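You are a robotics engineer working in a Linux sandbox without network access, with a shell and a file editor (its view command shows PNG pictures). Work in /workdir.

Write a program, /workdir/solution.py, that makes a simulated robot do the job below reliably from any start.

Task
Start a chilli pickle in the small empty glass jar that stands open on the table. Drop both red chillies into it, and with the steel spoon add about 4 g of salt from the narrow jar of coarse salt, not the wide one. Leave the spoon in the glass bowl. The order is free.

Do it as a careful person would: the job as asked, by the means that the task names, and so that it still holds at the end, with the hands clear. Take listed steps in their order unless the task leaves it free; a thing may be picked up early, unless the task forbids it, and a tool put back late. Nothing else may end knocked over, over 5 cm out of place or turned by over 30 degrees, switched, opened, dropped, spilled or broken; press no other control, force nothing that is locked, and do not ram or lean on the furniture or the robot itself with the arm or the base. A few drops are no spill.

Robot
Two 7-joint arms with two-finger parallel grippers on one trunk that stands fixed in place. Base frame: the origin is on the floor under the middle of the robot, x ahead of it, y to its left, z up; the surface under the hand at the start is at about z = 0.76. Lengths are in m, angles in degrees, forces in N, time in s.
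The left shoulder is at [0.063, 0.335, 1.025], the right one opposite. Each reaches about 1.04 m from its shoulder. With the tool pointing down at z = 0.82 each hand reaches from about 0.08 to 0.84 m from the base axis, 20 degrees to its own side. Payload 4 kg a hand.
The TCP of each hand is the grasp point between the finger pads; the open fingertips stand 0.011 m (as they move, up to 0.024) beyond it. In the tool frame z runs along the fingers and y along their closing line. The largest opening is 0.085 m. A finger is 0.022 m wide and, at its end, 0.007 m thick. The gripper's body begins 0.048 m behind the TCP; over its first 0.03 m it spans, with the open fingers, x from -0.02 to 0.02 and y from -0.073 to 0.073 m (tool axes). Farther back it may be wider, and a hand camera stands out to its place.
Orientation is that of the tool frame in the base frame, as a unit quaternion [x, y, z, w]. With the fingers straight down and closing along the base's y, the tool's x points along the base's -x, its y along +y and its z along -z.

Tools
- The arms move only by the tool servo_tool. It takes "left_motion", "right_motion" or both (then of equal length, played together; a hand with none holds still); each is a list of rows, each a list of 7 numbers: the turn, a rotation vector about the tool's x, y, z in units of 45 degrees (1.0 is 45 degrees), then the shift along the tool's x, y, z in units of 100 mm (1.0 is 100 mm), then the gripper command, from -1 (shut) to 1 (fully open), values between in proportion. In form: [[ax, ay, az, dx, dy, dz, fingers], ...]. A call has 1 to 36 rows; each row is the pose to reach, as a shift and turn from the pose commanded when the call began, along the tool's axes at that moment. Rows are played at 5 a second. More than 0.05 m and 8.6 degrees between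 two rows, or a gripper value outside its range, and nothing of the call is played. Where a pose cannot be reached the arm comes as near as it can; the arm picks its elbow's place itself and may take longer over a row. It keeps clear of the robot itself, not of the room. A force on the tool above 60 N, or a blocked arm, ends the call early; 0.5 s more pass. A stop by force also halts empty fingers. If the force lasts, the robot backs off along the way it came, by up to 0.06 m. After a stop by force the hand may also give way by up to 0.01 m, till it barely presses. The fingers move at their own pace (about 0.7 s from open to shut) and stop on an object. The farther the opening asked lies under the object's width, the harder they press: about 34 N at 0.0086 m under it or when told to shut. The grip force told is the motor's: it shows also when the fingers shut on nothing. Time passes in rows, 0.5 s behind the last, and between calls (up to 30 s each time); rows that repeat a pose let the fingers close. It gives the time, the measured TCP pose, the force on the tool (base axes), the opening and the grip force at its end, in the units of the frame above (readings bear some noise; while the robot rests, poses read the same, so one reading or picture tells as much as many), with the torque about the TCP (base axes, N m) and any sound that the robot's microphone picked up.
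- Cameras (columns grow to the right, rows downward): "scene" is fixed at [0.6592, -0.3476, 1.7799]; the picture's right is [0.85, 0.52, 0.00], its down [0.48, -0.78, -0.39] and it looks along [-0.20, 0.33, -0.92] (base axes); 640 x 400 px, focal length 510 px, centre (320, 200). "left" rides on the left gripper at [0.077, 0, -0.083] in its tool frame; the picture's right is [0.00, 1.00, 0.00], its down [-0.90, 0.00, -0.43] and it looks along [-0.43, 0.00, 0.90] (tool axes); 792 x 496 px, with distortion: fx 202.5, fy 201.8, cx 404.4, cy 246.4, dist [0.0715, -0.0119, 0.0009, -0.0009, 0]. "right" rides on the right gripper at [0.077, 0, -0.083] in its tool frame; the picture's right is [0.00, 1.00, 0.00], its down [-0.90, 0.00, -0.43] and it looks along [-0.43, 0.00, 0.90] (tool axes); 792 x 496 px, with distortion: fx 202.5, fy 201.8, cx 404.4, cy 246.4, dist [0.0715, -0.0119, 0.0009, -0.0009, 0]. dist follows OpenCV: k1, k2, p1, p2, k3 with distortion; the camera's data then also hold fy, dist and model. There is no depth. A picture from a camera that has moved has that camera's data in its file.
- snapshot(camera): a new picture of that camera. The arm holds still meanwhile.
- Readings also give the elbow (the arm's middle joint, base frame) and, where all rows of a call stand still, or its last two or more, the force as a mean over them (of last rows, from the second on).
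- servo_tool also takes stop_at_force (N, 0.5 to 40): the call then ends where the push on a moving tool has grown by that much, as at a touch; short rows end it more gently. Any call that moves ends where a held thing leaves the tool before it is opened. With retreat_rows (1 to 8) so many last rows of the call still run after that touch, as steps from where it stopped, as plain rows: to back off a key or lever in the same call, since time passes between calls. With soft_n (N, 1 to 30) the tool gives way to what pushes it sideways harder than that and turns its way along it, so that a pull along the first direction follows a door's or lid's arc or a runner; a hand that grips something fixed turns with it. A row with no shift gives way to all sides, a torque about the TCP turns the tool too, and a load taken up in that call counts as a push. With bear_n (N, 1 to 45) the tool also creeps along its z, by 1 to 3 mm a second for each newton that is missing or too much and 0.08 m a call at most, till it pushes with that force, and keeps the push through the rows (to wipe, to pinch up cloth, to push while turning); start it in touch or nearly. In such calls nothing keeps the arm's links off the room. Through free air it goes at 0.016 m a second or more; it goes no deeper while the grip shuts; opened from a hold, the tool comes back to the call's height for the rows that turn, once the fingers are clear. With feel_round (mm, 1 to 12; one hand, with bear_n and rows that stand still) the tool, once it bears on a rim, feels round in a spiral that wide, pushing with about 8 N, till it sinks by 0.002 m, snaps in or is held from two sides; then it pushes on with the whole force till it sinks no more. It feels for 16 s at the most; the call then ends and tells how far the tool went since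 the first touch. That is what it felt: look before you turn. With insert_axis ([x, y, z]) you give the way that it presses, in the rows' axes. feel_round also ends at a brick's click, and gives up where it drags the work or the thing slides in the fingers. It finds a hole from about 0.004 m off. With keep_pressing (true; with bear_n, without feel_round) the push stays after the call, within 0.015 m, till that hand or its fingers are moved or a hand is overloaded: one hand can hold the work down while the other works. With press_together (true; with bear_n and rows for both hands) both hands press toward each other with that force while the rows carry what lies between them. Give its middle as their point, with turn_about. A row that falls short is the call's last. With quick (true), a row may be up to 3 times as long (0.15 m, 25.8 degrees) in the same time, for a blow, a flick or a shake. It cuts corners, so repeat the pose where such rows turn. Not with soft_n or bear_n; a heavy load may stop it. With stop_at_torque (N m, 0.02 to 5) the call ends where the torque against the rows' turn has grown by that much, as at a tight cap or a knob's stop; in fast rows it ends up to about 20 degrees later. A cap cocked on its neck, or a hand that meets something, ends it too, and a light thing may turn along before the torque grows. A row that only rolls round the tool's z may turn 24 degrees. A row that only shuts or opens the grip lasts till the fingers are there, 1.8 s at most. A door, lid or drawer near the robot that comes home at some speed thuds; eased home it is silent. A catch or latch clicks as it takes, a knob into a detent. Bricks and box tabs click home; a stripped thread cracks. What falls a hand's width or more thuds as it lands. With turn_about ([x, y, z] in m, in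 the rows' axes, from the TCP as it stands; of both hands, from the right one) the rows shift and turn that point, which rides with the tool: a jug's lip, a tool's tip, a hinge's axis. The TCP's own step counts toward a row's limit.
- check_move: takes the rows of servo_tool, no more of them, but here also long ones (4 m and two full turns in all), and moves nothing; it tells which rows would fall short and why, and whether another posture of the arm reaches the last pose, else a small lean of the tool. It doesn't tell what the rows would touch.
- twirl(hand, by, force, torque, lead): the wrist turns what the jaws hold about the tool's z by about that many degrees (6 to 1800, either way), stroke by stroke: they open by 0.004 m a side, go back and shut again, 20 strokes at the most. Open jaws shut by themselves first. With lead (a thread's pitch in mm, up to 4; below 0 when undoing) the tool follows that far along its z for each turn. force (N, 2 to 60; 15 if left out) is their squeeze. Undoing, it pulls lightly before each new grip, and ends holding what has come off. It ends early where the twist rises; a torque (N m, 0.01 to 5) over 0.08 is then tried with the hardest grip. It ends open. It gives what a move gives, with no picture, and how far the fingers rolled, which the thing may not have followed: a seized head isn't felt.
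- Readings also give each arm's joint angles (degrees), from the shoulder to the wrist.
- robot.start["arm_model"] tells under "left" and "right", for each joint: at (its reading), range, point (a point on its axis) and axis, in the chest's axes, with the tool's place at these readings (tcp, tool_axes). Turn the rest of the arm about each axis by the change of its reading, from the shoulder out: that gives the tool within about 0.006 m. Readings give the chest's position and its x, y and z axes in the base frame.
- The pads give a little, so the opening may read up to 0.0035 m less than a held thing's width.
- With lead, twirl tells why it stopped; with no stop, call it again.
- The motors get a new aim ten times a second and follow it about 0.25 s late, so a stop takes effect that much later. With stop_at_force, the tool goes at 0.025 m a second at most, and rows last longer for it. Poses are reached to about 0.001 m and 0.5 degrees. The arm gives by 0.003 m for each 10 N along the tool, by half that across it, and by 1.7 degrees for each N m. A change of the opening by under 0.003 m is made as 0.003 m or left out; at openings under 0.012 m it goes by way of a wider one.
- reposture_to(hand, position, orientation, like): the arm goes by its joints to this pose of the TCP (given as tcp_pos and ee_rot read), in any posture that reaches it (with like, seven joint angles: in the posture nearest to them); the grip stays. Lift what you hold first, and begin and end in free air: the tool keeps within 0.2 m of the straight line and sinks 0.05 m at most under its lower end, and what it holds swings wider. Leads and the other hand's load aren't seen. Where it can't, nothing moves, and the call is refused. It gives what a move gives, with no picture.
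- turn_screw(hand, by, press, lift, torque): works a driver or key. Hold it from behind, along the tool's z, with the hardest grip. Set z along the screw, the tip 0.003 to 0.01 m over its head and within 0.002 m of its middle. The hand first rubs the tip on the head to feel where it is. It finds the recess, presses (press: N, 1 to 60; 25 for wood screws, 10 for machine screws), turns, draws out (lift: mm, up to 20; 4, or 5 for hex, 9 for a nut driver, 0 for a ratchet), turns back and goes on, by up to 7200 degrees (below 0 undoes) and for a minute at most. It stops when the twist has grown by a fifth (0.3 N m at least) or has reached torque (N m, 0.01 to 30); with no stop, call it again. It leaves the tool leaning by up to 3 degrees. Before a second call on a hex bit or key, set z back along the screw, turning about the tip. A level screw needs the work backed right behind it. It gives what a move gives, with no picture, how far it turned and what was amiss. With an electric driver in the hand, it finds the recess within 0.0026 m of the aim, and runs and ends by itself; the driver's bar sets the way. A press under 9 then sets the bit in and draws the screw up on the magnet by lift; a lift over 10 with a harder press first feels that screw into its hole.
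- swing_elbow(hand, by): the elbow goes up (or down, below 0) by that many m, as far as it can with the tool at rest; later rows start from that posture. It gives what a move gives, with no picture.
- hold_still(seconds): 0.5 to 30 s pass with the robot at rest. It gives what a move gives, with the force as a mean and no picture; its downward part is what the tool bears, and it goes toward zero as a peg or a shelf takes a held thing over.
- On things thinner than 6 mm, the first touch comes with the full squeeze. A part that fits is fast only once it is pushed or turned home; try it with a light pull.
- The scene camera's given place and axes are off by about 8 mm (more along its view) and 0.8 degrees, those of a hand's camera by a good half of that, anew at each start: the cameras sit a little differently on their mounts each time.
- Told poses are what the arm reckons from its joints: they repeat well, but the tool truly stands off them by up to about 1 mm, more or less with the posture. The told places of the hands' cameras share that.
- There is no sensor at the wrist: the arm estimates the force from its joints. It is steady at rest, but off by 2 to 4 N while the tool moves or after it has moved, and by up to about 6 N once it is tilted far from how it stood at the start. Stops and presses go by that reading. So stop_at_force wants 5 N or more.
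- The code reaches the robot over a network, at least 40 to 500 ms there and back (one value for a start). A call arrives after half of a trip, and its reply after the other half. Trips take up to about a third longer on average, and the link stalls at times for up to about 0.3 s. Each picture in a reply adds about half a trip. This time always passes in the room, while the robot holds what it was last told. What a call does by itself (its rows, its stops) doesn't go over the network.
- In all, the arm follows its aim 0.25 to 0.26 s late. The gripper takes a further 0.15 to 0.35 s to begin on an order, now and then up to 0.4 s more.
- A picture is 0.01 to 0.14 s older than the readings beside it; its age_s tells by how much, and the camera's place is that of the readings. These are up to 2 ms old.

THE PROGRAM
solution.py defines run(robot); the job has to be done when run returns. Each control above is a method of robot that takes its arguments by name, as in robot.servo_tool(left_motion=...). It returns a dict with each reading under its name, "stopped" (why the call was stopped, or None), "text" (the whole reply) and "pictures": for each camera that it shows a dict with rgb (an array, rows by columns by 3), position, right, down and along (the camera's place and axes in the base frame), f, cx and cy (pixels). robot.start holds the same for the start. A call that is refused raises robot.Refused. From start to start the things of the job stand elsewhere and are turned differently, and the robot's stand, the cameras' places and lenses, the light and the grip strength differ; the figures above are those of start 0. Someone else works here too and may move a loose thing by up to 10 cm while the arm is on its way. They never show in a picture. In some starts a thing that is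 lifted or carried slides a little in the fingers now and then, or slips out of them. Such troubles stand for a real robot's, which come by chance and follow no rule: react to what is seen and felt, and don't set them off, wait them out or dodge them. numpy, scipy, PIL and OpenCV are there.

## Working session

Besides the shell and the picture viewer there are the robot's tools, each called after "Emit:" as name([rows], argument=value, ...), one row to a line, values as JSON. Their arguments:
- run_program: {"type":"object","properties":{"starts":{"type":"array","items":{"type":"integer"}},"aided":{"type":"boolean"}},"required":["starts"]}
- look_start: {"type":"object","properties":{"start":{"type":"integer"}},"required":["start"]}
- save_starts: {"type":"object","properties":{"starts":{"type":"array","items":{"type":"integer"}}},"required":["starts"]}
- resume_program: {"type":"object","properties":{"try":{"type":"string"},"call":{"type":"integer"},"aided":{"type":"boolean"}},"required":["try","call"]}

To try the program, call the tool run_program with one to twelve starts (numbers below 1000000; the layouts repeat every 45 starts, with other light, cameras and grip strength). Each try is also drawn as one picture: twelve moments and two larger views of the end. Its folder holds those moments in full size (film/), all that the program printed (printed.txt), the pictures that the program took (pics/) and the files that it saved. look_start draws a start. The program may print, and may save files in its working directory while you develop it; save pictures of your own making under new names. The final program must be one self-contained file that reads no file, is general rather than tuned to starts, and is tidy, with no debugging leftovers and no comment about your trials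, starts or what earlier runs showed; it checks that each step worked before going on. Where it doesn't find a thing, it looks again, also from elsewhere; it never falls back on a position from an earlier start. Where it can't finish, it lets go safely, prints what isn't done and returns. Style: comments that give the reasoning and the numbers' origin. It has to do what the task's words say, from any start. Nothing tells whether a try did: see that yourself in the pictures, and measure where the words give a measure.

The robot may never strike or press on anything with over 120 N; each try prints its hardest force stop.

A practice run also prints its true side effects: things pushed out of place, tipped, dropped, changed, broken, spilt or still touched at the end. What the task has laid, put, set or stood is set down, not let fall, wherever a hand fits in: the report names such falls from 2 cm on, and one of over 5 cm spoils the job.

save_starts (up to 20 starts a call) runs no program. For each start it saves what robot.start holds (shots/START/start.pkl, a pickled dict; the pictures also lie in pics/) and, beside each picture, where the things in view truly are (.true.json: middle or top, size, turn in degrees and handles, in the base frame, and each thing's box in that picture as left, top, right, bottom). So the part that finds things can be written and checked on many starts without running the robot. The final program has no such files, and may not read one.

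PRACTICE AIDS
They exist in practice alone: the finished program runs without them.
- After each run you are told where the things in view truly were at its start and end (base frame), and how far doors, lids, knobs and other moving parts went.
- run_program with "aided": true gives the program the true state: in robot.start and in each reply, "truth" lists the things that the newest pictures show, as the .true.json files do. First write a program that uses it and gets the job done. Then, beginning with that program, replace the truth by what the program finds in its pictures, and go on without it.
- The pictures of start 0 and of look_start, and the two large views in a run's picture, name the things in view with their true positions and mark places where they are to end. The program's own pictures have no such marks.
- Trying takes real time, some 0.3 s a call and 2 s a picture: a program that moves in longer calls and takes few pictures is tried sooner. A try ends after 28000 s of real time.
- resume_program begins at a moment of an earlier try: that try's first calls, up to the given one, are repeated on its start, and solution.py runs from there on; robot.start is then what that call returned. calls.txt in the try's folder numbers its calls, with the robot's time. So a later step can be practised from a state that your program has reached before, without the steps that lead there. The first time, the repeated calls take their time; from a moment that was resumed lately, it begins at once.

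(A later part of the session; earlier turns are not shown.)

```bash
cd /workdir && ls && wc -l src/*.py && cat dev/build.sh && cat dev/debug.py
```

```text
__pycache__
dev
exp
pics
runs
shots
solution.py
src
src_edge
start0
view
    96 src/10_geometry.py
   179 src/20_camera.py
   353 src/30_arms.py
   110 src/40_seeing.py
   110 src/45_spoon.py
    58 src/47_jar.py
    59 src/48_salt.py
   218 src/60_job.py
   468 src/70_salt.py
   199 src/80_chillies.py
    15 src/90_run.py
  1865 total
#!/bin/bash
# build.sh [exp file] : solution.py = src/*.py + debug + experiment
cd /workdir; cat src/*.py dev/debug.py $1 > solution.py; python3 -m py_compile solution.py && wc -l solution.py

import pickle as _pickle
_last = {}
def DEBUG(*a):
    np.set_printoptions(suppress=True, linewidth=200)
    with open('log.txt', 'a') as f: print(*a, file=f)
def TRUTH(name):
    return [t['centre'] for t in _last.get('truth') or [] if t['name'] == name]
def _picture(self, camera, reply=None, _plain=Hands.picture):
    import sys
    reply = reply or self.robot.snapshot(camera=camera)
    p = _plain(self, camera, reply); _last['truth'] = reply.get('truth'); n = _last['n'] = _last.get('n', -1) + 1
    chain = []; f = sys._getframe(1)
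    while f and len(chain) < 4: chain.append(f.f_code.co_name); f = f.f_back
    meta = dict(name=camera, told=p.told, mount=p.mount.copy(), opening=p.opening, tools={h: self.tool(h) for h in HANDS}, in_hand=dict(getattr(self, 'in_hand', {})),
                load=dict(self.load), places=dict(getattr(self, 'places', {})), truth=_last['truth'], chain=chain, tag=_last.pop('tag', ''), time=self.now['time_s'])
    _last.setdefault('metas', []).append(meta)
    with open('metas.pkl', 'wb') as f: _pickle.dump(_last['metas'], f)
    DEBUG('      pic', n, camera, self.now['time_s'], meta['tag'], chain[:3])
    return p
Hands.picture = _picture
def TAG(t): _last['tag'] = t
class _Logged:
    def __init__(s, robot, hands): s.r, s.h, s.start, s.Refused = robot, hands, robot.start, robot.Refused
    def __getattr__(s, name):
        def call(**k):
            import sys
            r = getattr(s.r, name)(**k)
            if name != 'snapshot':
                hs = [h for h in HANDS if h + '_motion' in k or k.get('hand') == h] or HANDS
                chain = []; f = sys._getframe(1)
                while f and len(chain) < 6: chain.append(f.f_code.co_name); f = f.f_back
                with open('moves.txt', 'a') as f:
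                    print(r['time_s'], name, [c for c in chain if c not in ('play', 'move', 'go')][:3], *[(h, len(k.get(h + '_motion', [])), r[h + '_tcp_pos'], np.round(r[h + '_joint angles']).astype(int).tolist(), r[h + '_gripper_width'], r[h + '_contact_force']) for h in hs],
                          r['stopped'], [l for l in r['text'].split('\n') if not l.startswith(('left_', 'right_', 'time_s', 'chest', 'truth'))], file=f)
            return r
        return call
def _init(self, robot, _plain=Hands.__init__): _plain(self, _Logged(robot, self))
Hands.__init__ = _init
```

```bash
cd /workdir && cat src/10_geometry.py src/20_camera.py src/30_arms.py
```

```text
import itertools

import cv2
import numpy as np
from scipy import ndimage
from scipy.optimize import least_squares, minimize
from scipy.spatial.transform import Rotation

UP = np.array([0.0, 0.0, 1.0])
HANDS = ("left", "right")
OTHER = {"left": "right", "right": "left"}
TABLE = 0.76


def unit(v):
    v = np.asarray(v, float)
    return v / np.linalg.norm(v)


def heading(azimuth, dip=0.0):
    """Unit vector at that azimuth, dip degrees below the level."""
    a, d = np.radians(azimuth), np.radians(dip)
    return np.array([np.cos(a) * np.cos(d), np.sin(a) * np.cos(d), -np.sin(d)])


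def azimuth_of(v):
    return float(np.degrees(np.arctan2(v[1], v[0])))


def dip_of(v):
    return float(np.degrees(np.arcsin(np.clip(-unit(v)[2], -1, 1))))


def wrap(degrees):
    return (degrees + 180.0) % 360.0 - 180.0


def turn(axis, degrees):
    return Rotation.from_rotvec(unit(axis) * np.radians(degrees)).as_matrix()


def axes(z, x):
    """Rotation whose third column is z and whose first is as near to x as can be."""
    z = unit(z)
    x = unit(np.asarray(x, float) - z * np.dot(x, z))
    return np.column_stack([x, np.cross(z, x), z])


def pose(position=(0, 0, 0), rotation=np.eye(3)):
    T = np.eye(4)
    T[:3, :3], T[:3, 3] = rotation, position
    return T


def inverse(T):
    return pose(-T[:3, :3].T @ T[:3, 3], T[:3, :3].T)


def carry(T, points):
    return np.asarray(points, float) @ T[:3, :3].T + T[:3, 3]


def shifted(T, by):
    return pose(T[:3, 3] + by, T[:3, :3])


def swung(T, point, axis, degrees):
    """T turned about the line through point."""
    R = turn(axis, degrees)
    return pose(point + R @ (T[:3, 3] - point), R @ T[:3, :3])


def gap(A, B):
    """Distance (m) and angle (degrees) between two poses."""
    cos = (np.trace(A[:3, :3].T @ B[:3, :3]) - 1) / 2
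    return np.linalg.norm(A[:3, 3] - B[:3, 3]), np.degrees(np.arccos(np.clip(cos, -1, 1)))


def line(A, B, step=0.04, swing=7.5):
    """Poses from A (left out) to B, no more than step and swing apart."""
    distance, angle = gap(A, B)
    n = max(1, int(np.ceil(max(distance / step, angle / swing))))
    spin = Rotation.from_matrix(A[:3, :3].T @ B[:3, :3]).as_rotvec()
    return [pose(A[:3, 3] + (B[:3, 3] - A[:3, 3]) * k / n,
                 A[:3, :3] @ Rotation.from_rotvec(spin * k / n).as_matrix()) for k in range(1, n + 1)]


def route(poses, step=0.04, swing=7.5):
    return [T for A, B in zip(poses, poses[1:]) for T in line(A, B, step, swing)]


def circle(centre, radius, normal=UP, n=72):
    R = axes(normal, [0.36, 0.8, 0.48])
    t = np.arange(n) * 2 * np.pi / n
    return np.asarray(centre) + radius * (np.outer(np.cos(t), R[:, 0]) + np.outer(np.sin(t), R[:, 1]))


# ---------------------------------------------------------------- cameras

class Picture:
    """One picture with its camera. mount (shift and rotation vector, camera axes) is the
    correction to the told place; all pictures of a camera share the same array."""

    def __init__(self, data, mount, name, tool, opening):
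        self.name, self.mount, self.tool, self.opening = name, mount, tool, opening
        self.rgb = np.ascontiguousarray(data["rgb"])
        told = np.column_stack([data["right"], data["down"], data["along"]])
        self.told = pose(data["position"], Rotation.from_matrix(told).as_matrix())
        self.focal = np.array([data["f"], data.get("fy", data["f"])])
        self.centre = np.array([data["cx"], data["cy"]]) - 0.5
        self.dist = np.array(data.get("dist", np.zeros(5)), float)
        self.cover = []         # balls (x, y, z, radius) round what the hand holds, where that is in the way

    def place(self, mount=None):
        m = self.mount if mount is None else mount
        return self.told @ pose(m[:3], Rotation.from_rotvec(m[3:]).as_matrix())

    @property
    def eye(self):
        return self.place()[:3, 3]

    def project(self, points):
        c = carry(inverse(self.place()), points)
        x, y = np.moveaxis(c[..., :2] / np.maximum(c[..., 2:], 1e-4), -1, 0)
        r = np.minimum(x * x + y * y, 6.0)      # beyond the corners the polynomial folds back
        k1, k2, p1, p2 = self.dist[:4]
        g = 1 + k1 * r + k2 * r * r
        return np.stack([x * g + 2 * p1 * x * y + p2 * (r + 2 * x * x),
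                         y * g + 2 * p2 * x * y + p1 * (r + 2 * y * y)], -1) * self.focal + self.centre

    def bearings(self, pixels):
        """Lines of sight in the camera's own axes."""
        seen = ((np.asarray(pixels, float) - self.centre) / self.focal).reshape(-1, 1, 2)
        flat = cv2.undistortPointsIter(seen, np.eye(3), self.dist, None, None, (1, 20, 0))[:, 0]
        return np.column_stack([flat, np.ones(len(flat))])

    def on_level(self, pixels, z):
        T = self.place()
        rays = self.bearings(pixels) @ T[:3, :3].T
        return T[:3, 3] + rays * ((z - T[2, 3]) / rays[:, 2])[:, None]

    def sample(self, image, points):
        pixels = self.project(points).astype(np.float32)
        count = pixels.size // 2
        flat = np.resize(pixels, (-(-count // 512), 512, 2))        # remap takes no very long rows
        values = cv2.remap(image, flat, None, cv2.INTER_LINEAR).reshape((-1,) + image.shape[2:])
        return values[:count].reshape(pixels.shape[:-1] + image.shape[2:])

    def free(self):
        """1 where the picture shows the room and not the camera's own gripper. The outline is that
        of a finger and its link (y and z in mm, on the tool's upper face), drawn 3 mm too large."""
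        mask = np.ones(self.rgb.shape[:2], np.uint8)
        half = 500 * self.opening
        tip = 25 - 13 * (half / 42.5) ** 3          # the fingers draw back as they open
        side = np.array([[0, -44], [0.75 * half - 3, -42], [0.75 * half - 3, tip - 19], [half - 4, tip], [half + 9, tip],
                         [half + 15, tip - 13], [half + 16, tip - 39], [half + 31, tip - 42], [half + 37, tip - 47],
                         [64 + half / 3, -62], [64 + half / 3, -75], [0, -75]])
        shapes = [carry(self.tool, np.column_stack([np.full(len(side), 11), side * [sign, 1]]) / 1000) for sign in (-1, 1)]
        shapes += [circle(centre, radius, centre - self.eye, 16) for *centre, radius in self.cover
                   if (centre - self.eye) @ self.told[:3, 2] > radius]
        for shape in shapes:
            cv2.fillPoly(mask, [np.int32(self.project(shape))], 0)
        return mask

    def shows(self, points):
        return self.sample(self.free().astype(np.float32), points) > 0.99

    def grain(self, points):
        """Size of a pixel at these points, on a level surface (mean of both directions)."""
        rays = np.asarray(points) - self.eye
        distance = np.linalg.norm(rays, axis=-1)
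        return distance / self.focal[0] / np.sqrt(np.maximum(-rays[..., 2] / distance, 0.05))


class Grid:
    """Level raster in the base frame: rows run along x, columns along y."""

    def __init__(self, low, high, step):
        self.low, self.step = np.array(low[:2], float), step
        self.shape = tuple(int(round((b - a) / step)) + 1 for a, b in zip(low[:2], high[:2]))

    @classmethod
    def around(cls, centre, reach, step):
        return cls(np.array(centre[:2]) - reach, np.array(centre[:2]) + reach, step)

    def points(self, z):
        cells = np.moveaxis(np.indices(self.shape), 0, -1)
        return self.at(cells, z)

    def at(self, cells, z):
        xy = self.low + np.asarray(cells, float) * self.step
        return np.concatenate([xy, np.full(xy.shape[:-1] + (1,), z)], -1)

    def cell(self, points):
        return (np.asarray(points)[..., :2] - self.low) / self.step


def blur(image, sigma):
    return cv2.GaussianBlur(image, (0, 0), sigma)


def peak(score):
    """Place of the highest value, to a fraction of a cell."""
    i, j = np.unravel_index(np.argmax(score), score.shape)
    place = np.array([i, j], float)
    if 0 < i < score.shape[0] - 1 and 0 < j < score.shape[1] - 1:
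        for k, (a, b, c) in enumerate((score[i - 1:i + 2, j], score[i, j - 1:j + 2])):
            place[k] += 0.5 * (a - c) / min(a - 2 * b + c, -1e-9)
    return place, float(score[i, j])


def cloth_matches(a, b, reach):
    """Spots of the tablecloth seen in both pictures, as lines of sight in each. reach (cells)
    stays under half of the pattern's 4 cm repeat."""
    grid = Grid((0.15, -0.7), (1.25, 0.7), 0.002)
    points = grid.points(TABLE)
    grains = [p.grain(points) for p in (a, b)]
    usable = a.shows(points) & b.shows(points) & (np.maximum(*grains) < 0.0045)
    half = 13
    usable = cv2.erode(usable.astype(np.uint8), np.ones((2 * half + 7,) * 2, np.uint8), borderValue=0)
    usable[:half + reach + 1] = usable[-half - reach - 1:] = 0
    usable[:, :half + reach + 1] = usable[:, -half - reach - 1:] = 0
    if not usable.any():
        return None
    flat = [blur(p.sample(np.log(p.rgb[..., 1].astype(np.float32) + 12), points), 0.9) for p in (a, b)]
    flat = [f - blur(f, 6) for f in flat]
    corners = cv2.goodFeaturesToTrack(flat[0], 150, 0.02, 12, mask=usable, blockSize=13)
    found = []
    for j, i in [] if corners is None else corners[:, 0].astype(int):
        w = half + reach
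        score = cv2.matchTemplate(flat[1][i - w:i + w + 1, j - w:j + w + 1],
                                  flat[0][i - half:i + half + 1, j - half:j + half + 1], cv2.TM_CCOEFF_NORMED)
        place, best = peak(score)
        if best > 0.75 and np.abs(place - reach).max() < reach - 0.5:
            found.append([i, j, i + place[0] - reach, j + place[1] - reach, np.hypot(grains[0][i, j], grains[1][i, j])])
    if len(found) < 8:
        return None
    found = np.array(found)
    return (a, b, a.bearings(a.project(grid.at(found[:, :2], TABLE))),
            b.bearings(b.project(grid.at(found[:, 2:4], TABLE))), found[:, 4])


def calibrate(pictures, mounts):
    """Finds how each camera sits on its mount: with the right mounts, a spot of the cloth lies
    at the same place in all pictures. The priors are the told errors of the cameras. Returns the
    number of spots that agree."""
    names = sorted({p.name for p in pictures})
    spread = np.tile([0.003, 0.003, 0.006, 0.006, 0.006, 0.006], len(names))

    def misfit(x, pairs):
        trial = dict(zip(names, (x * spread).reshape(-1, 6)))
        parts = [x]
        for a, b, seen_a, seen_b, size in pairs:
            spots = []
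            for p, seen in ((a, seen_a), (b, seen_b)):
                T = p.place(trial[p.name])
                rays = seen @ T[:3, :3].T
                spots.append(T[:2, 3] + rays[:, :2] * ((TABLE - T[2, 3]) / rays[:, 2:]))
            error = (spots[0] - spots[1]) / (0.3 * size[:, None] + 0.0003)
            parts.append((error / (1 + np.sum(error ** 2, 1, keepdims=True) / 4) ** 0.35).ravel())
        return np.concatenate(parts)

    x = np.concatenate([mounts[n] for n in names]) / spread
    agreeing = 0
    for reach in (10, 4):
        pairs = [m for a, b in itertools.combinations(pictures, 2) for m in [cloth_matches(a, b, reach)] if m]
        if not pairs:
            break
        fit = least_squares(misfit, x, args=(pairs,), max_nfev=25)
        x = fit.x
        for n, m in zip(names, (x * spread).reshape(-1, 6)):
            mounts[n][:] = m
        agreeing = int(np.sum(np.hypot(*fit.fun[len(x):].reshape(-1, 2).T) < 1.2))
    return agreeing


# ---------------------------------------------------------------- the arms and what is in their way

class Arm:
    """Kinematics of one arm from the told model. Every method works on a batch of postures."""

    def __init__(self, start, hand):
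        model, chest = start["arm_model"][hand], np.array(start["chest position"])
        self.zero, self.limits = np.radians(model["at"]), np.radians(model["range"])
        self.points = np.array(model["point"]) + chest
        self.axes = np.array([unit(a) for a in model["axis"]])
        self.shoulder = self.points[1]
        self.tool = pose(np.array(model["tcp"]) + chest,
                         Rotation.from_matrix(np.array(model["tool_axes"]).T).as_matrix())
        self.twists = np.zeros((7, 4, 4))
        for twist, axis, point in zip(self.twists, self.axes, self.points):
            twist[:3, :3] = np.cross(axis, np.eye(3)).T
            twist[:3, 3] = -np.cross(axis, point)

    def forward(self, q):
        """Tool pose, and a point and the direction of each joint axis."""
        t = (q - self.zero)[..., None, None]
        links = np.eye(4) + np.sin(t) * self.twists + (1 - np.cos(t)) * (self.twists @ self.twists)
        for i in range(1, 7):
            links[..., i, :, :] = links[..., i - 1, :, :] @ links[..., i, :, :]
        R = links[..., :3, :3]
        return (links[..., 6, :, :] @ self.tool, (R @ self.points[..., None])[..., 0] + links[..., :3, 3],
                (R @ self.axes[..., None])[..., 0])

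    def approach(self, q, goal, rounds, frozen=()):
        """Least joint motion toward the goals, which is also how the robot follows its rows.
        Returns the postures and how far they fall short (m; a radian counts as 0.3 m)."""
        for k in range(rounds + 1):
            T, points, directions = self.forward(q)
            spin = Rotation.from_matrix(goal[:, :3, :3] @ T[:, :3, :3].transpose(0, 2, 1)).as_rotvec()
            error = np.hstack([goal[:, :3, 3] - T[:, :3, 3], 0.3 * spin])
            if k == rounds:
                return q, np.linalg.norm(error, axis=1)
            J = np.concatenate([np.cross(directions, T[:, None, :3, 3] - points), 0.3 * directions], 2)
            J[:, list(frozen)] = 0
            step = (J @ np.linalg.solve(J.transpose(0, 2, 1) @ J + 1e-4 * np.eye(6), error[..., None]))[..., 0]
            step *= np.minimum(1, 0.4 / (np.abs(step).max(1, keepdims=True) + 1e-9))
            q = np.clip(q + step, *self.limits.T)

    def follow(self, q, paths):
        """Postures and shortfalls along paths of tool poses; short paths wait at their end."""
        postures, shortfalls = [], []
        for k in range(max(map(len, paths))):
            q, short = self.approach(q, np.array([p[min(k, len(p) - 1)] for p in paths]), 3)
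            postures.append(q)
            shortfalls.append(short)
        return np.stack(postures, 1), np.stack(shortfalls, 1)

    def upright(self, goals):
        """For each goal the two postures with the elbow on top: wrist bent one way or the other."""
        goals = np.repeat(np.array(goals), 2, 0)
        upper, fore, hand = 0.421, 0.314, 0.31          # link lengths, from the told model
        wrist = goals[:, :3, 3] - hand * goals[:, :3, 2] - self.shoulder
        span = np.clip(np.linalg.norm(wrist, axis=1), 0.25, 0.73)
        q = np.zeros((len(goals), 7))
        q[:, 0] = -np.arctan2(wrist[:, 1], wrist[:, 0])
        q[:, 1] = (np.arctan2(np.hypot(wrist[:, 0], wrist[:, 1]), wrist[:, 2])
                   - np.arccos((upper ** 2 + span ** 2 - fore ** 2) / (2 * upper * span)))
        q[:, 3] = np.arccos((span ** 2 - upper ** 2 - fore ** 2) / (2 * upper * fore))
< truncated lines 340-372 >
... np.concatenate([centres, elbow + share * (wrist - elbow), shoulder + share * (elbow - shoulder)], -2)
        radii = np.concatenate([hand[:, 3], [0.05, 0.05, 0.05, 0.056, 0.055, 0.055, 0.055, 0.062]])
        return np.concatenate([centres, np.broadcast_to(radii[:, None], centres.shape[:-1] + (1,))], -1)


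class Room:
    """What stands on the table: a height map of everything that hides the cloth, and the glass
    things, which hide nothing, as upright cylinders (x, y, radius, top)."""
    UNSEEN = TABLE + 0.125      # where the cloth was not seen, something as tall as the jars may stand

    def __init__(self):
        self.grid = Grid((0.1, -0.8), (1.3, 0.8), 0.005)
        self.heights = np.full(self.grid.shape, self.UNSEEN)
        self.cloth = self.heights == TABLE          # where bare cloth was seen
        self.glass = {}

    def survey(self, pictures):
        """Where two pictures show the same piece of cloth, both lines of sight to it are free.
        The map holds the highest point that no such line passes through."""
        fine = Grid((0.1, -0.8), (1.3, 0.8), 0.0025)
        points = fine.points(TABLE)
        flats, usable = [], []
        for p in pictures:
            flat = blur(p.sample(np.log(p.rgb[..., 1].astype(np.float32) + 12), points), 1.3)
            flats.append(flat - blur(flat, 5))
            usable.append(p.shows(points) & (p.grain(points) < 0.006))
        cloth = np.zeros((len(pictures),) + fine.shape, np.float32)
        for a, b in itertools.combinations(range(len(pictures)), 2):
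            alike = 2 * blur(flats[a] * flats[b], 3) / (blur(flats[a] ** 2 + flats[b] ** 2, 3) + 0.0004)
            same = cv2.morphologyEx(np.uint8((alike > 0.75) & usable[a] & usable[b]), cv2.MORPH_OPEN, np.ones((7, 7)))
            cloth[[a, b]] += same
        levels = np.arange(TABLE + 0.01, self.UNSEEN, 0.01)
        solid = np.ones((len(levels),) + self.grid.shape, bool)
        for layer, z in zip(solid, levels):
            for p, seen in zip(pictures, cloth):
                cells = fine.cell(p.eye + (self.grid.points(z) - p.eye) * (p.eye[2] - TABLE) / (p.eye[2] - z))
                layer &= cv2.remap(seen, np.float32(cells[..., 1]), np.float32(cells[..., 0]), cv2.INTER_NEAREST) == 0
        # What floats was only hidden: a thing stands on the table, and overhangs its foot by 15 mm at most.
        solid = ndimage.binary_opening(solid, np.ones((1, 3, 3)))
        standing = solid & ndimage.maximum_filter(np.logical_and.accumulate(solid), (1, 7, 7))
        self.heights = np.max(np.where(standing, levels[:, None, None] + 0.005, TABLE), 0)
        self.cloth = self.heights == TABLE

    def clear(self, centre, radius):
        self.heights[np.linalg.norm(self.grid.points(0)[..., :2] - centre[:2], axis=-1) < radius] = TABLE

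    def open_up(self, centre, radius):
        """Round a small thing on open cloth, what counts as unseen is the air beyond the table's edge."""
        parts = ndimage.label(self.heights > TABLE)[0]
        unseen = np.isin(parts, parts[self.heights > self.UNSEEN - 0.005])
        self.heights[unseen & (np.linalg.norm(self.grid.points(0)[..., :2] - centre[:2], axis=-1) < radius)] = TABLE

    def height(self, points):
        cells = np.rint(self.grid.cell(points)).astype(int)
        return self.heights[tuple(np.clip(cells[..., k], 0, self.grid.shape[k] - 1) for k in (0, 1))]

    def crowding(self, balls, margin, skip=()):
        """How deep (m) the balls, grown by margin, reach into things, at the worst."""
        centres, radii = balls[..., :3], balls[..., 3] + margin
        worst = np.zeros(radii.shape)
        low = centres[..., 2] - radii < self.UNSEEN
        c, r = centres[low], radii[low]
        deep = np.zeros(len(r))
        underside = np.vstack([-UP, circle(-0.55 * UP, 0.83, n=8)])
        for direction in underside:
            points = c + r[:, None] * direction
            top = self.height(points)
            deep = np.maximum(deep, np.where(top > TABLE, top, TABLE - margin - 0.006) - points[:, 2])
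        deep = np.minimum(deep, 0.012)          # the map is coarse and errs on the tall side
        for name, (x, y, radius, top) in self.glass.items():
            if name not in skip:
                outside = np.hypot(c[:, 0] - x, c[:, 1] - y) - radius
                above = c[:, 2] - top
                away = np.where(np.maximum(outside, above) > 0,
                                np.hypot(np.maximum(outside, 0), np.maximum(above, 0)), np.maximum(outside, above))
                deep = np.maximum(deep, r - away)
        worst[low] = deep
        return worst


class GiveUp(Exception):
    """A step cannot be done; the text says why."""


class Hands:
    """The robot: its readings, its pictures, and moves that are checked against the model first."""

    def __init__(self, robot):
        self.robot, self.now = robot, robot.start
        self.arms = {h: Arm(robot.start, h) for h in HANDS}
        self.aim = {h: self.tool(h) for h in HANDS}
        self.grip = {h: 1.0 for h in HANDS}
        self.load = {h: [] for h in HANDS}
        self.mounts = {name: np.zeros(6) for name in HANDS}
        self.room = Room()
        self.stop = None            # why the last move was stopped

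    def tool(self, hand):
        return pose(self.now[hand + "_tcp_pos"], Rotation.from_quat(self.now[hand + "_ee_rot"]).as_matrix())

    def joints(self, hand):
        return np.radians(self.now[hand + "_joint angles"])

    def opening(self, hand):
        return self.now[hand + "_gripper_width"]

    def picture(self, camera, reply=None):
        reply = reply or self.robot.snapshot(camera=camera)
        return Picture(reply["pictures"][camera], self.mounts[camera], camera, self.tool(camera), self.opening(camera))

    def play(self, hand, path, opening=None, **options):
        """Runs the tool through these poses. Returns whether it got to the last one."""
        if opening is not None:
            self.grip[hand] = float(np.clip(opening / 0.0425 - 1, -1, 1))
        for first in range(0, len(path), 36):
            part = path[first:first + 36]
            steps = [inverse(self.aim[hand]) @ T for T in part]
            rows = [[*map(float, Rotation.from_matrix(S[:3, :3]).as_rotvec() / (np.pi / 4)),
                     *map(float, S[:3, 3] / 0.1), self.grip[hand]] for S in steps]
            self.now = self.robot.servo_tool(**{hand + "_motion": rows}, **options)
            self.stop = self.now["stopped"]
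            distance, angle = gap(part[-1], self.tool(hand))
            while not self.stop and (distance > 0.003 or angle > 1.5):      # near full stretch the arm settles slowly
                DEBUG('   LATE', hand, round(distance, 4), round(angle, 1), self.now['time_s'])
                self.now, before = self.robot.hold_still(seconds=0.5), distance + 0.002 * angle
                distance, angle = gap(part[-1], self.tool(hand))
                if distance + 0.002 * angle > before - 0.0005:
                    break
            # Rows count from the commanded pose, which becomes the measured one after a stop.
            reached = not self.stop and distance < 0.008 and angle < 3
            self.aim[hand] = part[-1] if reached else self.tool(hand)
            if not reached:
                return False
        return True

    def move(self, hand, *poses, step=0.04, swing=7.5, **options):
        return self.play(hand, route([self.aim[hand], *poses], step, swing), **options)

    def fingers(self, hand, opening):
        """A row that only works the fingers lasts till they are there."""
        self.play(hand, [self.aim[hand]], opening)
        return self.opening(hand)

    def clearance(self, hand, balls, skip=()):
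        """For each way, how near (m) the hand and the forearm come to the rest of the robot."""
        other = OTHER[hand]
        # The arms' own posts and the mast between them, as seen in the scene picture.
        fixed = [(x, y, z, 0.05) for x, y in ((0.06, 0.33), (0.06, -0.33), (-0.02, 0)) for z in (0.8, 0.88, 0.96)]
        fixed = np.array(fixed + [(-0.02, 0, z, 0.04) for z in np.arange(1.04, 1.6, 0.08)])
        if other not in skip:
            fixed = np.vstack([fixed, self.arms[other].balls(self.joints(other), self.opening(other), self.load[other])])
        flat = balls[..., :-4, :].reshape(-1, 4)
        apart = np.sqrt(np.maximum(np.sum(flat[:, :3] ** 2, 1)[:, None] + np.sum(fixed[:, :3] ** 2, 1)
                                   - 2 * flat[:, :3] @ fixed[:, :3].T, 0)) - flat[:, 3:] - fixed[:, 3]
        return apart.min(1).reshape(len(balls), -1).min(1)

    def costs(self, hand, postures, shortfalls, opening, skip):
        """One number for each way through these postures; over 100 it must not be taken."""
        arm = self.arms[hand]
        balls = arm.balls(postures, opening, self.load[hand])
        apart = self.clearance(hand, balls, skip)
        deep = self.room.crowding(balls, 0.012, skip).max(1)
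        jerk = np.degrees(np.abs(np.diff(postures, axis=1, prepend=postures[:, :1]))).max((1, 2))
        return (arm.strain(postures).max(1) + arm.strain(postures[:, -1]) + 1000 * (shortfalls.max(1) > 0.003)
                + np.sum((deep / 0.003) ** 2, 1) + 200 * (deep.max(1) > 0.0121)
                + (np.maximum(0, 0.02 - apart) / 0.003) ** 2 + (np.maximum(0, jerk - 18) / 10) ** 2)

    def rank(self, hand, options, opening=None, skip=()):
        """options are (penalty, key poses). Tries each from the elbow-up postures at its first pose;
        returns (cost, index, posture) of those that can be done, best first."""
        arm = self.arms[hand]
        starts = arm.upright([keys[0] for _, keys in options])
        paths = [[keys[0]] + route(keys, 0.04, 12) for _, keys in options for _ in range(2)]
        cost = self.costs(hand, *arm.follow(starts, paths), opening or self.opening(hand), skip)
        total = cost + np.repeat([penalty for penalty, _ in options], 2)
        return [(total[k], k // 2, starts[k]) for k in np.argsort(total) if cost[k] < 100]

    def reach(self, hand, options, opening=None, skip=(), steady=False, step=0.045, swing=8.0):
        """Brings the tool to the first pose of the best option and returns that option's index.
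        Ways there are straight or by the joints, and arched more or less; steady allows only
        straight ones, which keep a load level."""
        arm, here, q = self.arms[hand], self.aim[hand], self.joints(hand)
        width = opening or self.opening(hand)
        ranked = self.rank(hand, options, opening, skip)
        if not ranked:
            raise GiveUp("the %s hand has no clear way to the place" % hand)
        ways = []
        for _, index, goal in ranked[:10]:
            first = options[index][1][0]
            shapes = [line(here, first, 0.02, 4)]
            if not steady:
                shapes.append(list(arm.forward(np.linspace(q, goal, 40)[1:-1])[0]) + [first])
            for shape, arch in itertools.product(shapes, (0, 0.06, 0.13)):
                rise = arch * np.minimum(1, 5 * np.minimum(s := np.linspace(0, 1, len(shape) + 1)[1:], 1 - s))
                ways.append((index, thin([here] + [shifted(T, UP * z) for T, z in zip(shape, rise)], step, swing)))
        postures, shortfalls = arm.follow(np.tile(q, (len(ways), 1)), [way for _, way in ways])
        cost = self.costs(hand, postures, shortfalls, width, skip)
        # With the elbow raised on arrival, what comes after depends only on which way the wrist is bent.
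        after = {(index, goal[5] > 0): total for total, index, goal in ranked}
        total = cost + 1000 * (cost >= 100) + [after.get((index, end[5] > 0), 1000) + 0.03 * len(way)
                                              for (index, way), end in zip(ways, postures[:, -1])]
        index, way = ways[int(np.argmin(total))]
        if total.min() < (1000 if steady else ranked[0][0] + 12):
            if not self.play(hand, way, opening):
                raise GiveUp("the %s hand did not get through" % hand)
            self.raise_elbow(hand)
            if steady or self.can(hand, options[index][1], skip):
                return index
        elif steady:
            raise GiveUp("the %s hand has no level way to the place" % hand)
        self.change_posture(hand, options[ranked[0][1]][1][0], ranked[0][2], opening)
        return ranked[0][1]

    def can(self, hand, keys, skip=()):
        """Whether the tool can go through these poses from the present posture."""
        way = self.arms[hand].follow(self.joints(hand)[None], [route([self.aim[hand], *keys], 0.04, 12)])
        return self.costs(hand, *way, self.opening(hand), skip)[0] < 100

    def raise_elbow(self, hand):
        """Following the tool lets the elbow drift aside, and the more so the further it has drifted."""
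        arm = self.arms[hand]
        elbows = arm.forward(np.vstack([arm.upright([self.aim[hand]])[0], self.joints(hand)]))[1][:, 3]
        if elbows[0, 2] - elbows[1, 2] > 0.015:
            self.now = self.robot.swing_elbow(hand=hand, by=float(elbows[0, 2] - elbows[1, 2]))
            DEBUG('   elbow', hand, (elbows[0] - elbows[1]).round(3), np.degrees(self.joints(hand)).round(), gap(self.aim[hand], self.tool(hand)), self.now['time_s'])

    def change_posture(self, hand, target, goal, opening):
        """Goes by the joints, high above everything, where following the tool ends in a bad posture."""
        arm = self.arms[hand]
        raised, high = (shifted(T, UP * max(0, 1.05 - T[2, 3])) for T in (self.aim[hand], target))
        first, like = arm.follow(np.array([self.joints(hand), goal]), [line(self.aim[hand], raised), line(target, high)])[0][:, -1]
        way = np.vstack([np.linspace(self.joints(hand), first, 5), np.linspace(first, like, 25)])
        if self.clearance(hand, arm.balls(way[None], self.opening(hand), self.load[hand]))[0] < 0:
            raise GiveUp("the %s arm has no room to change its posture" % hand)
        if raised[2, 3] > self.aim[hand][2, 3] + 0.01:
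            self.move(hand, raised)
        try:
            self.now = self.robot.reposture_to(
                hand=hand, position=high[:3, 3].tolist(), like=np.degrees(like).tolist(),
                orientation=Rotation.from_matrix(high[:3, :3]).as_quat().tolist())
        except self.robot.Refused as refusal:
            raise GiveUp("the %s arm cannot change its posture (%s)" % (hand, refusal))
        self.aim[hand] = self.tool(hand)
        if not self.move(hand, target, opening=opening):
            raise GiveUp("the %s hand did not get through" % hand)


def thin(poses, step, swing):
    """As few rows as step and swing allow along these poses (the first is left out)."""
    fine = route(poses, step / 4, swing / 4)
    rows, last = [], poses[0]
    for T, following in zip(fine, fine[1:]):
        distance, angle = gap(last, following)
        if distance > step or angle > swing:
            rows.append(last := T)
    return rows + [poses[-1]]
```

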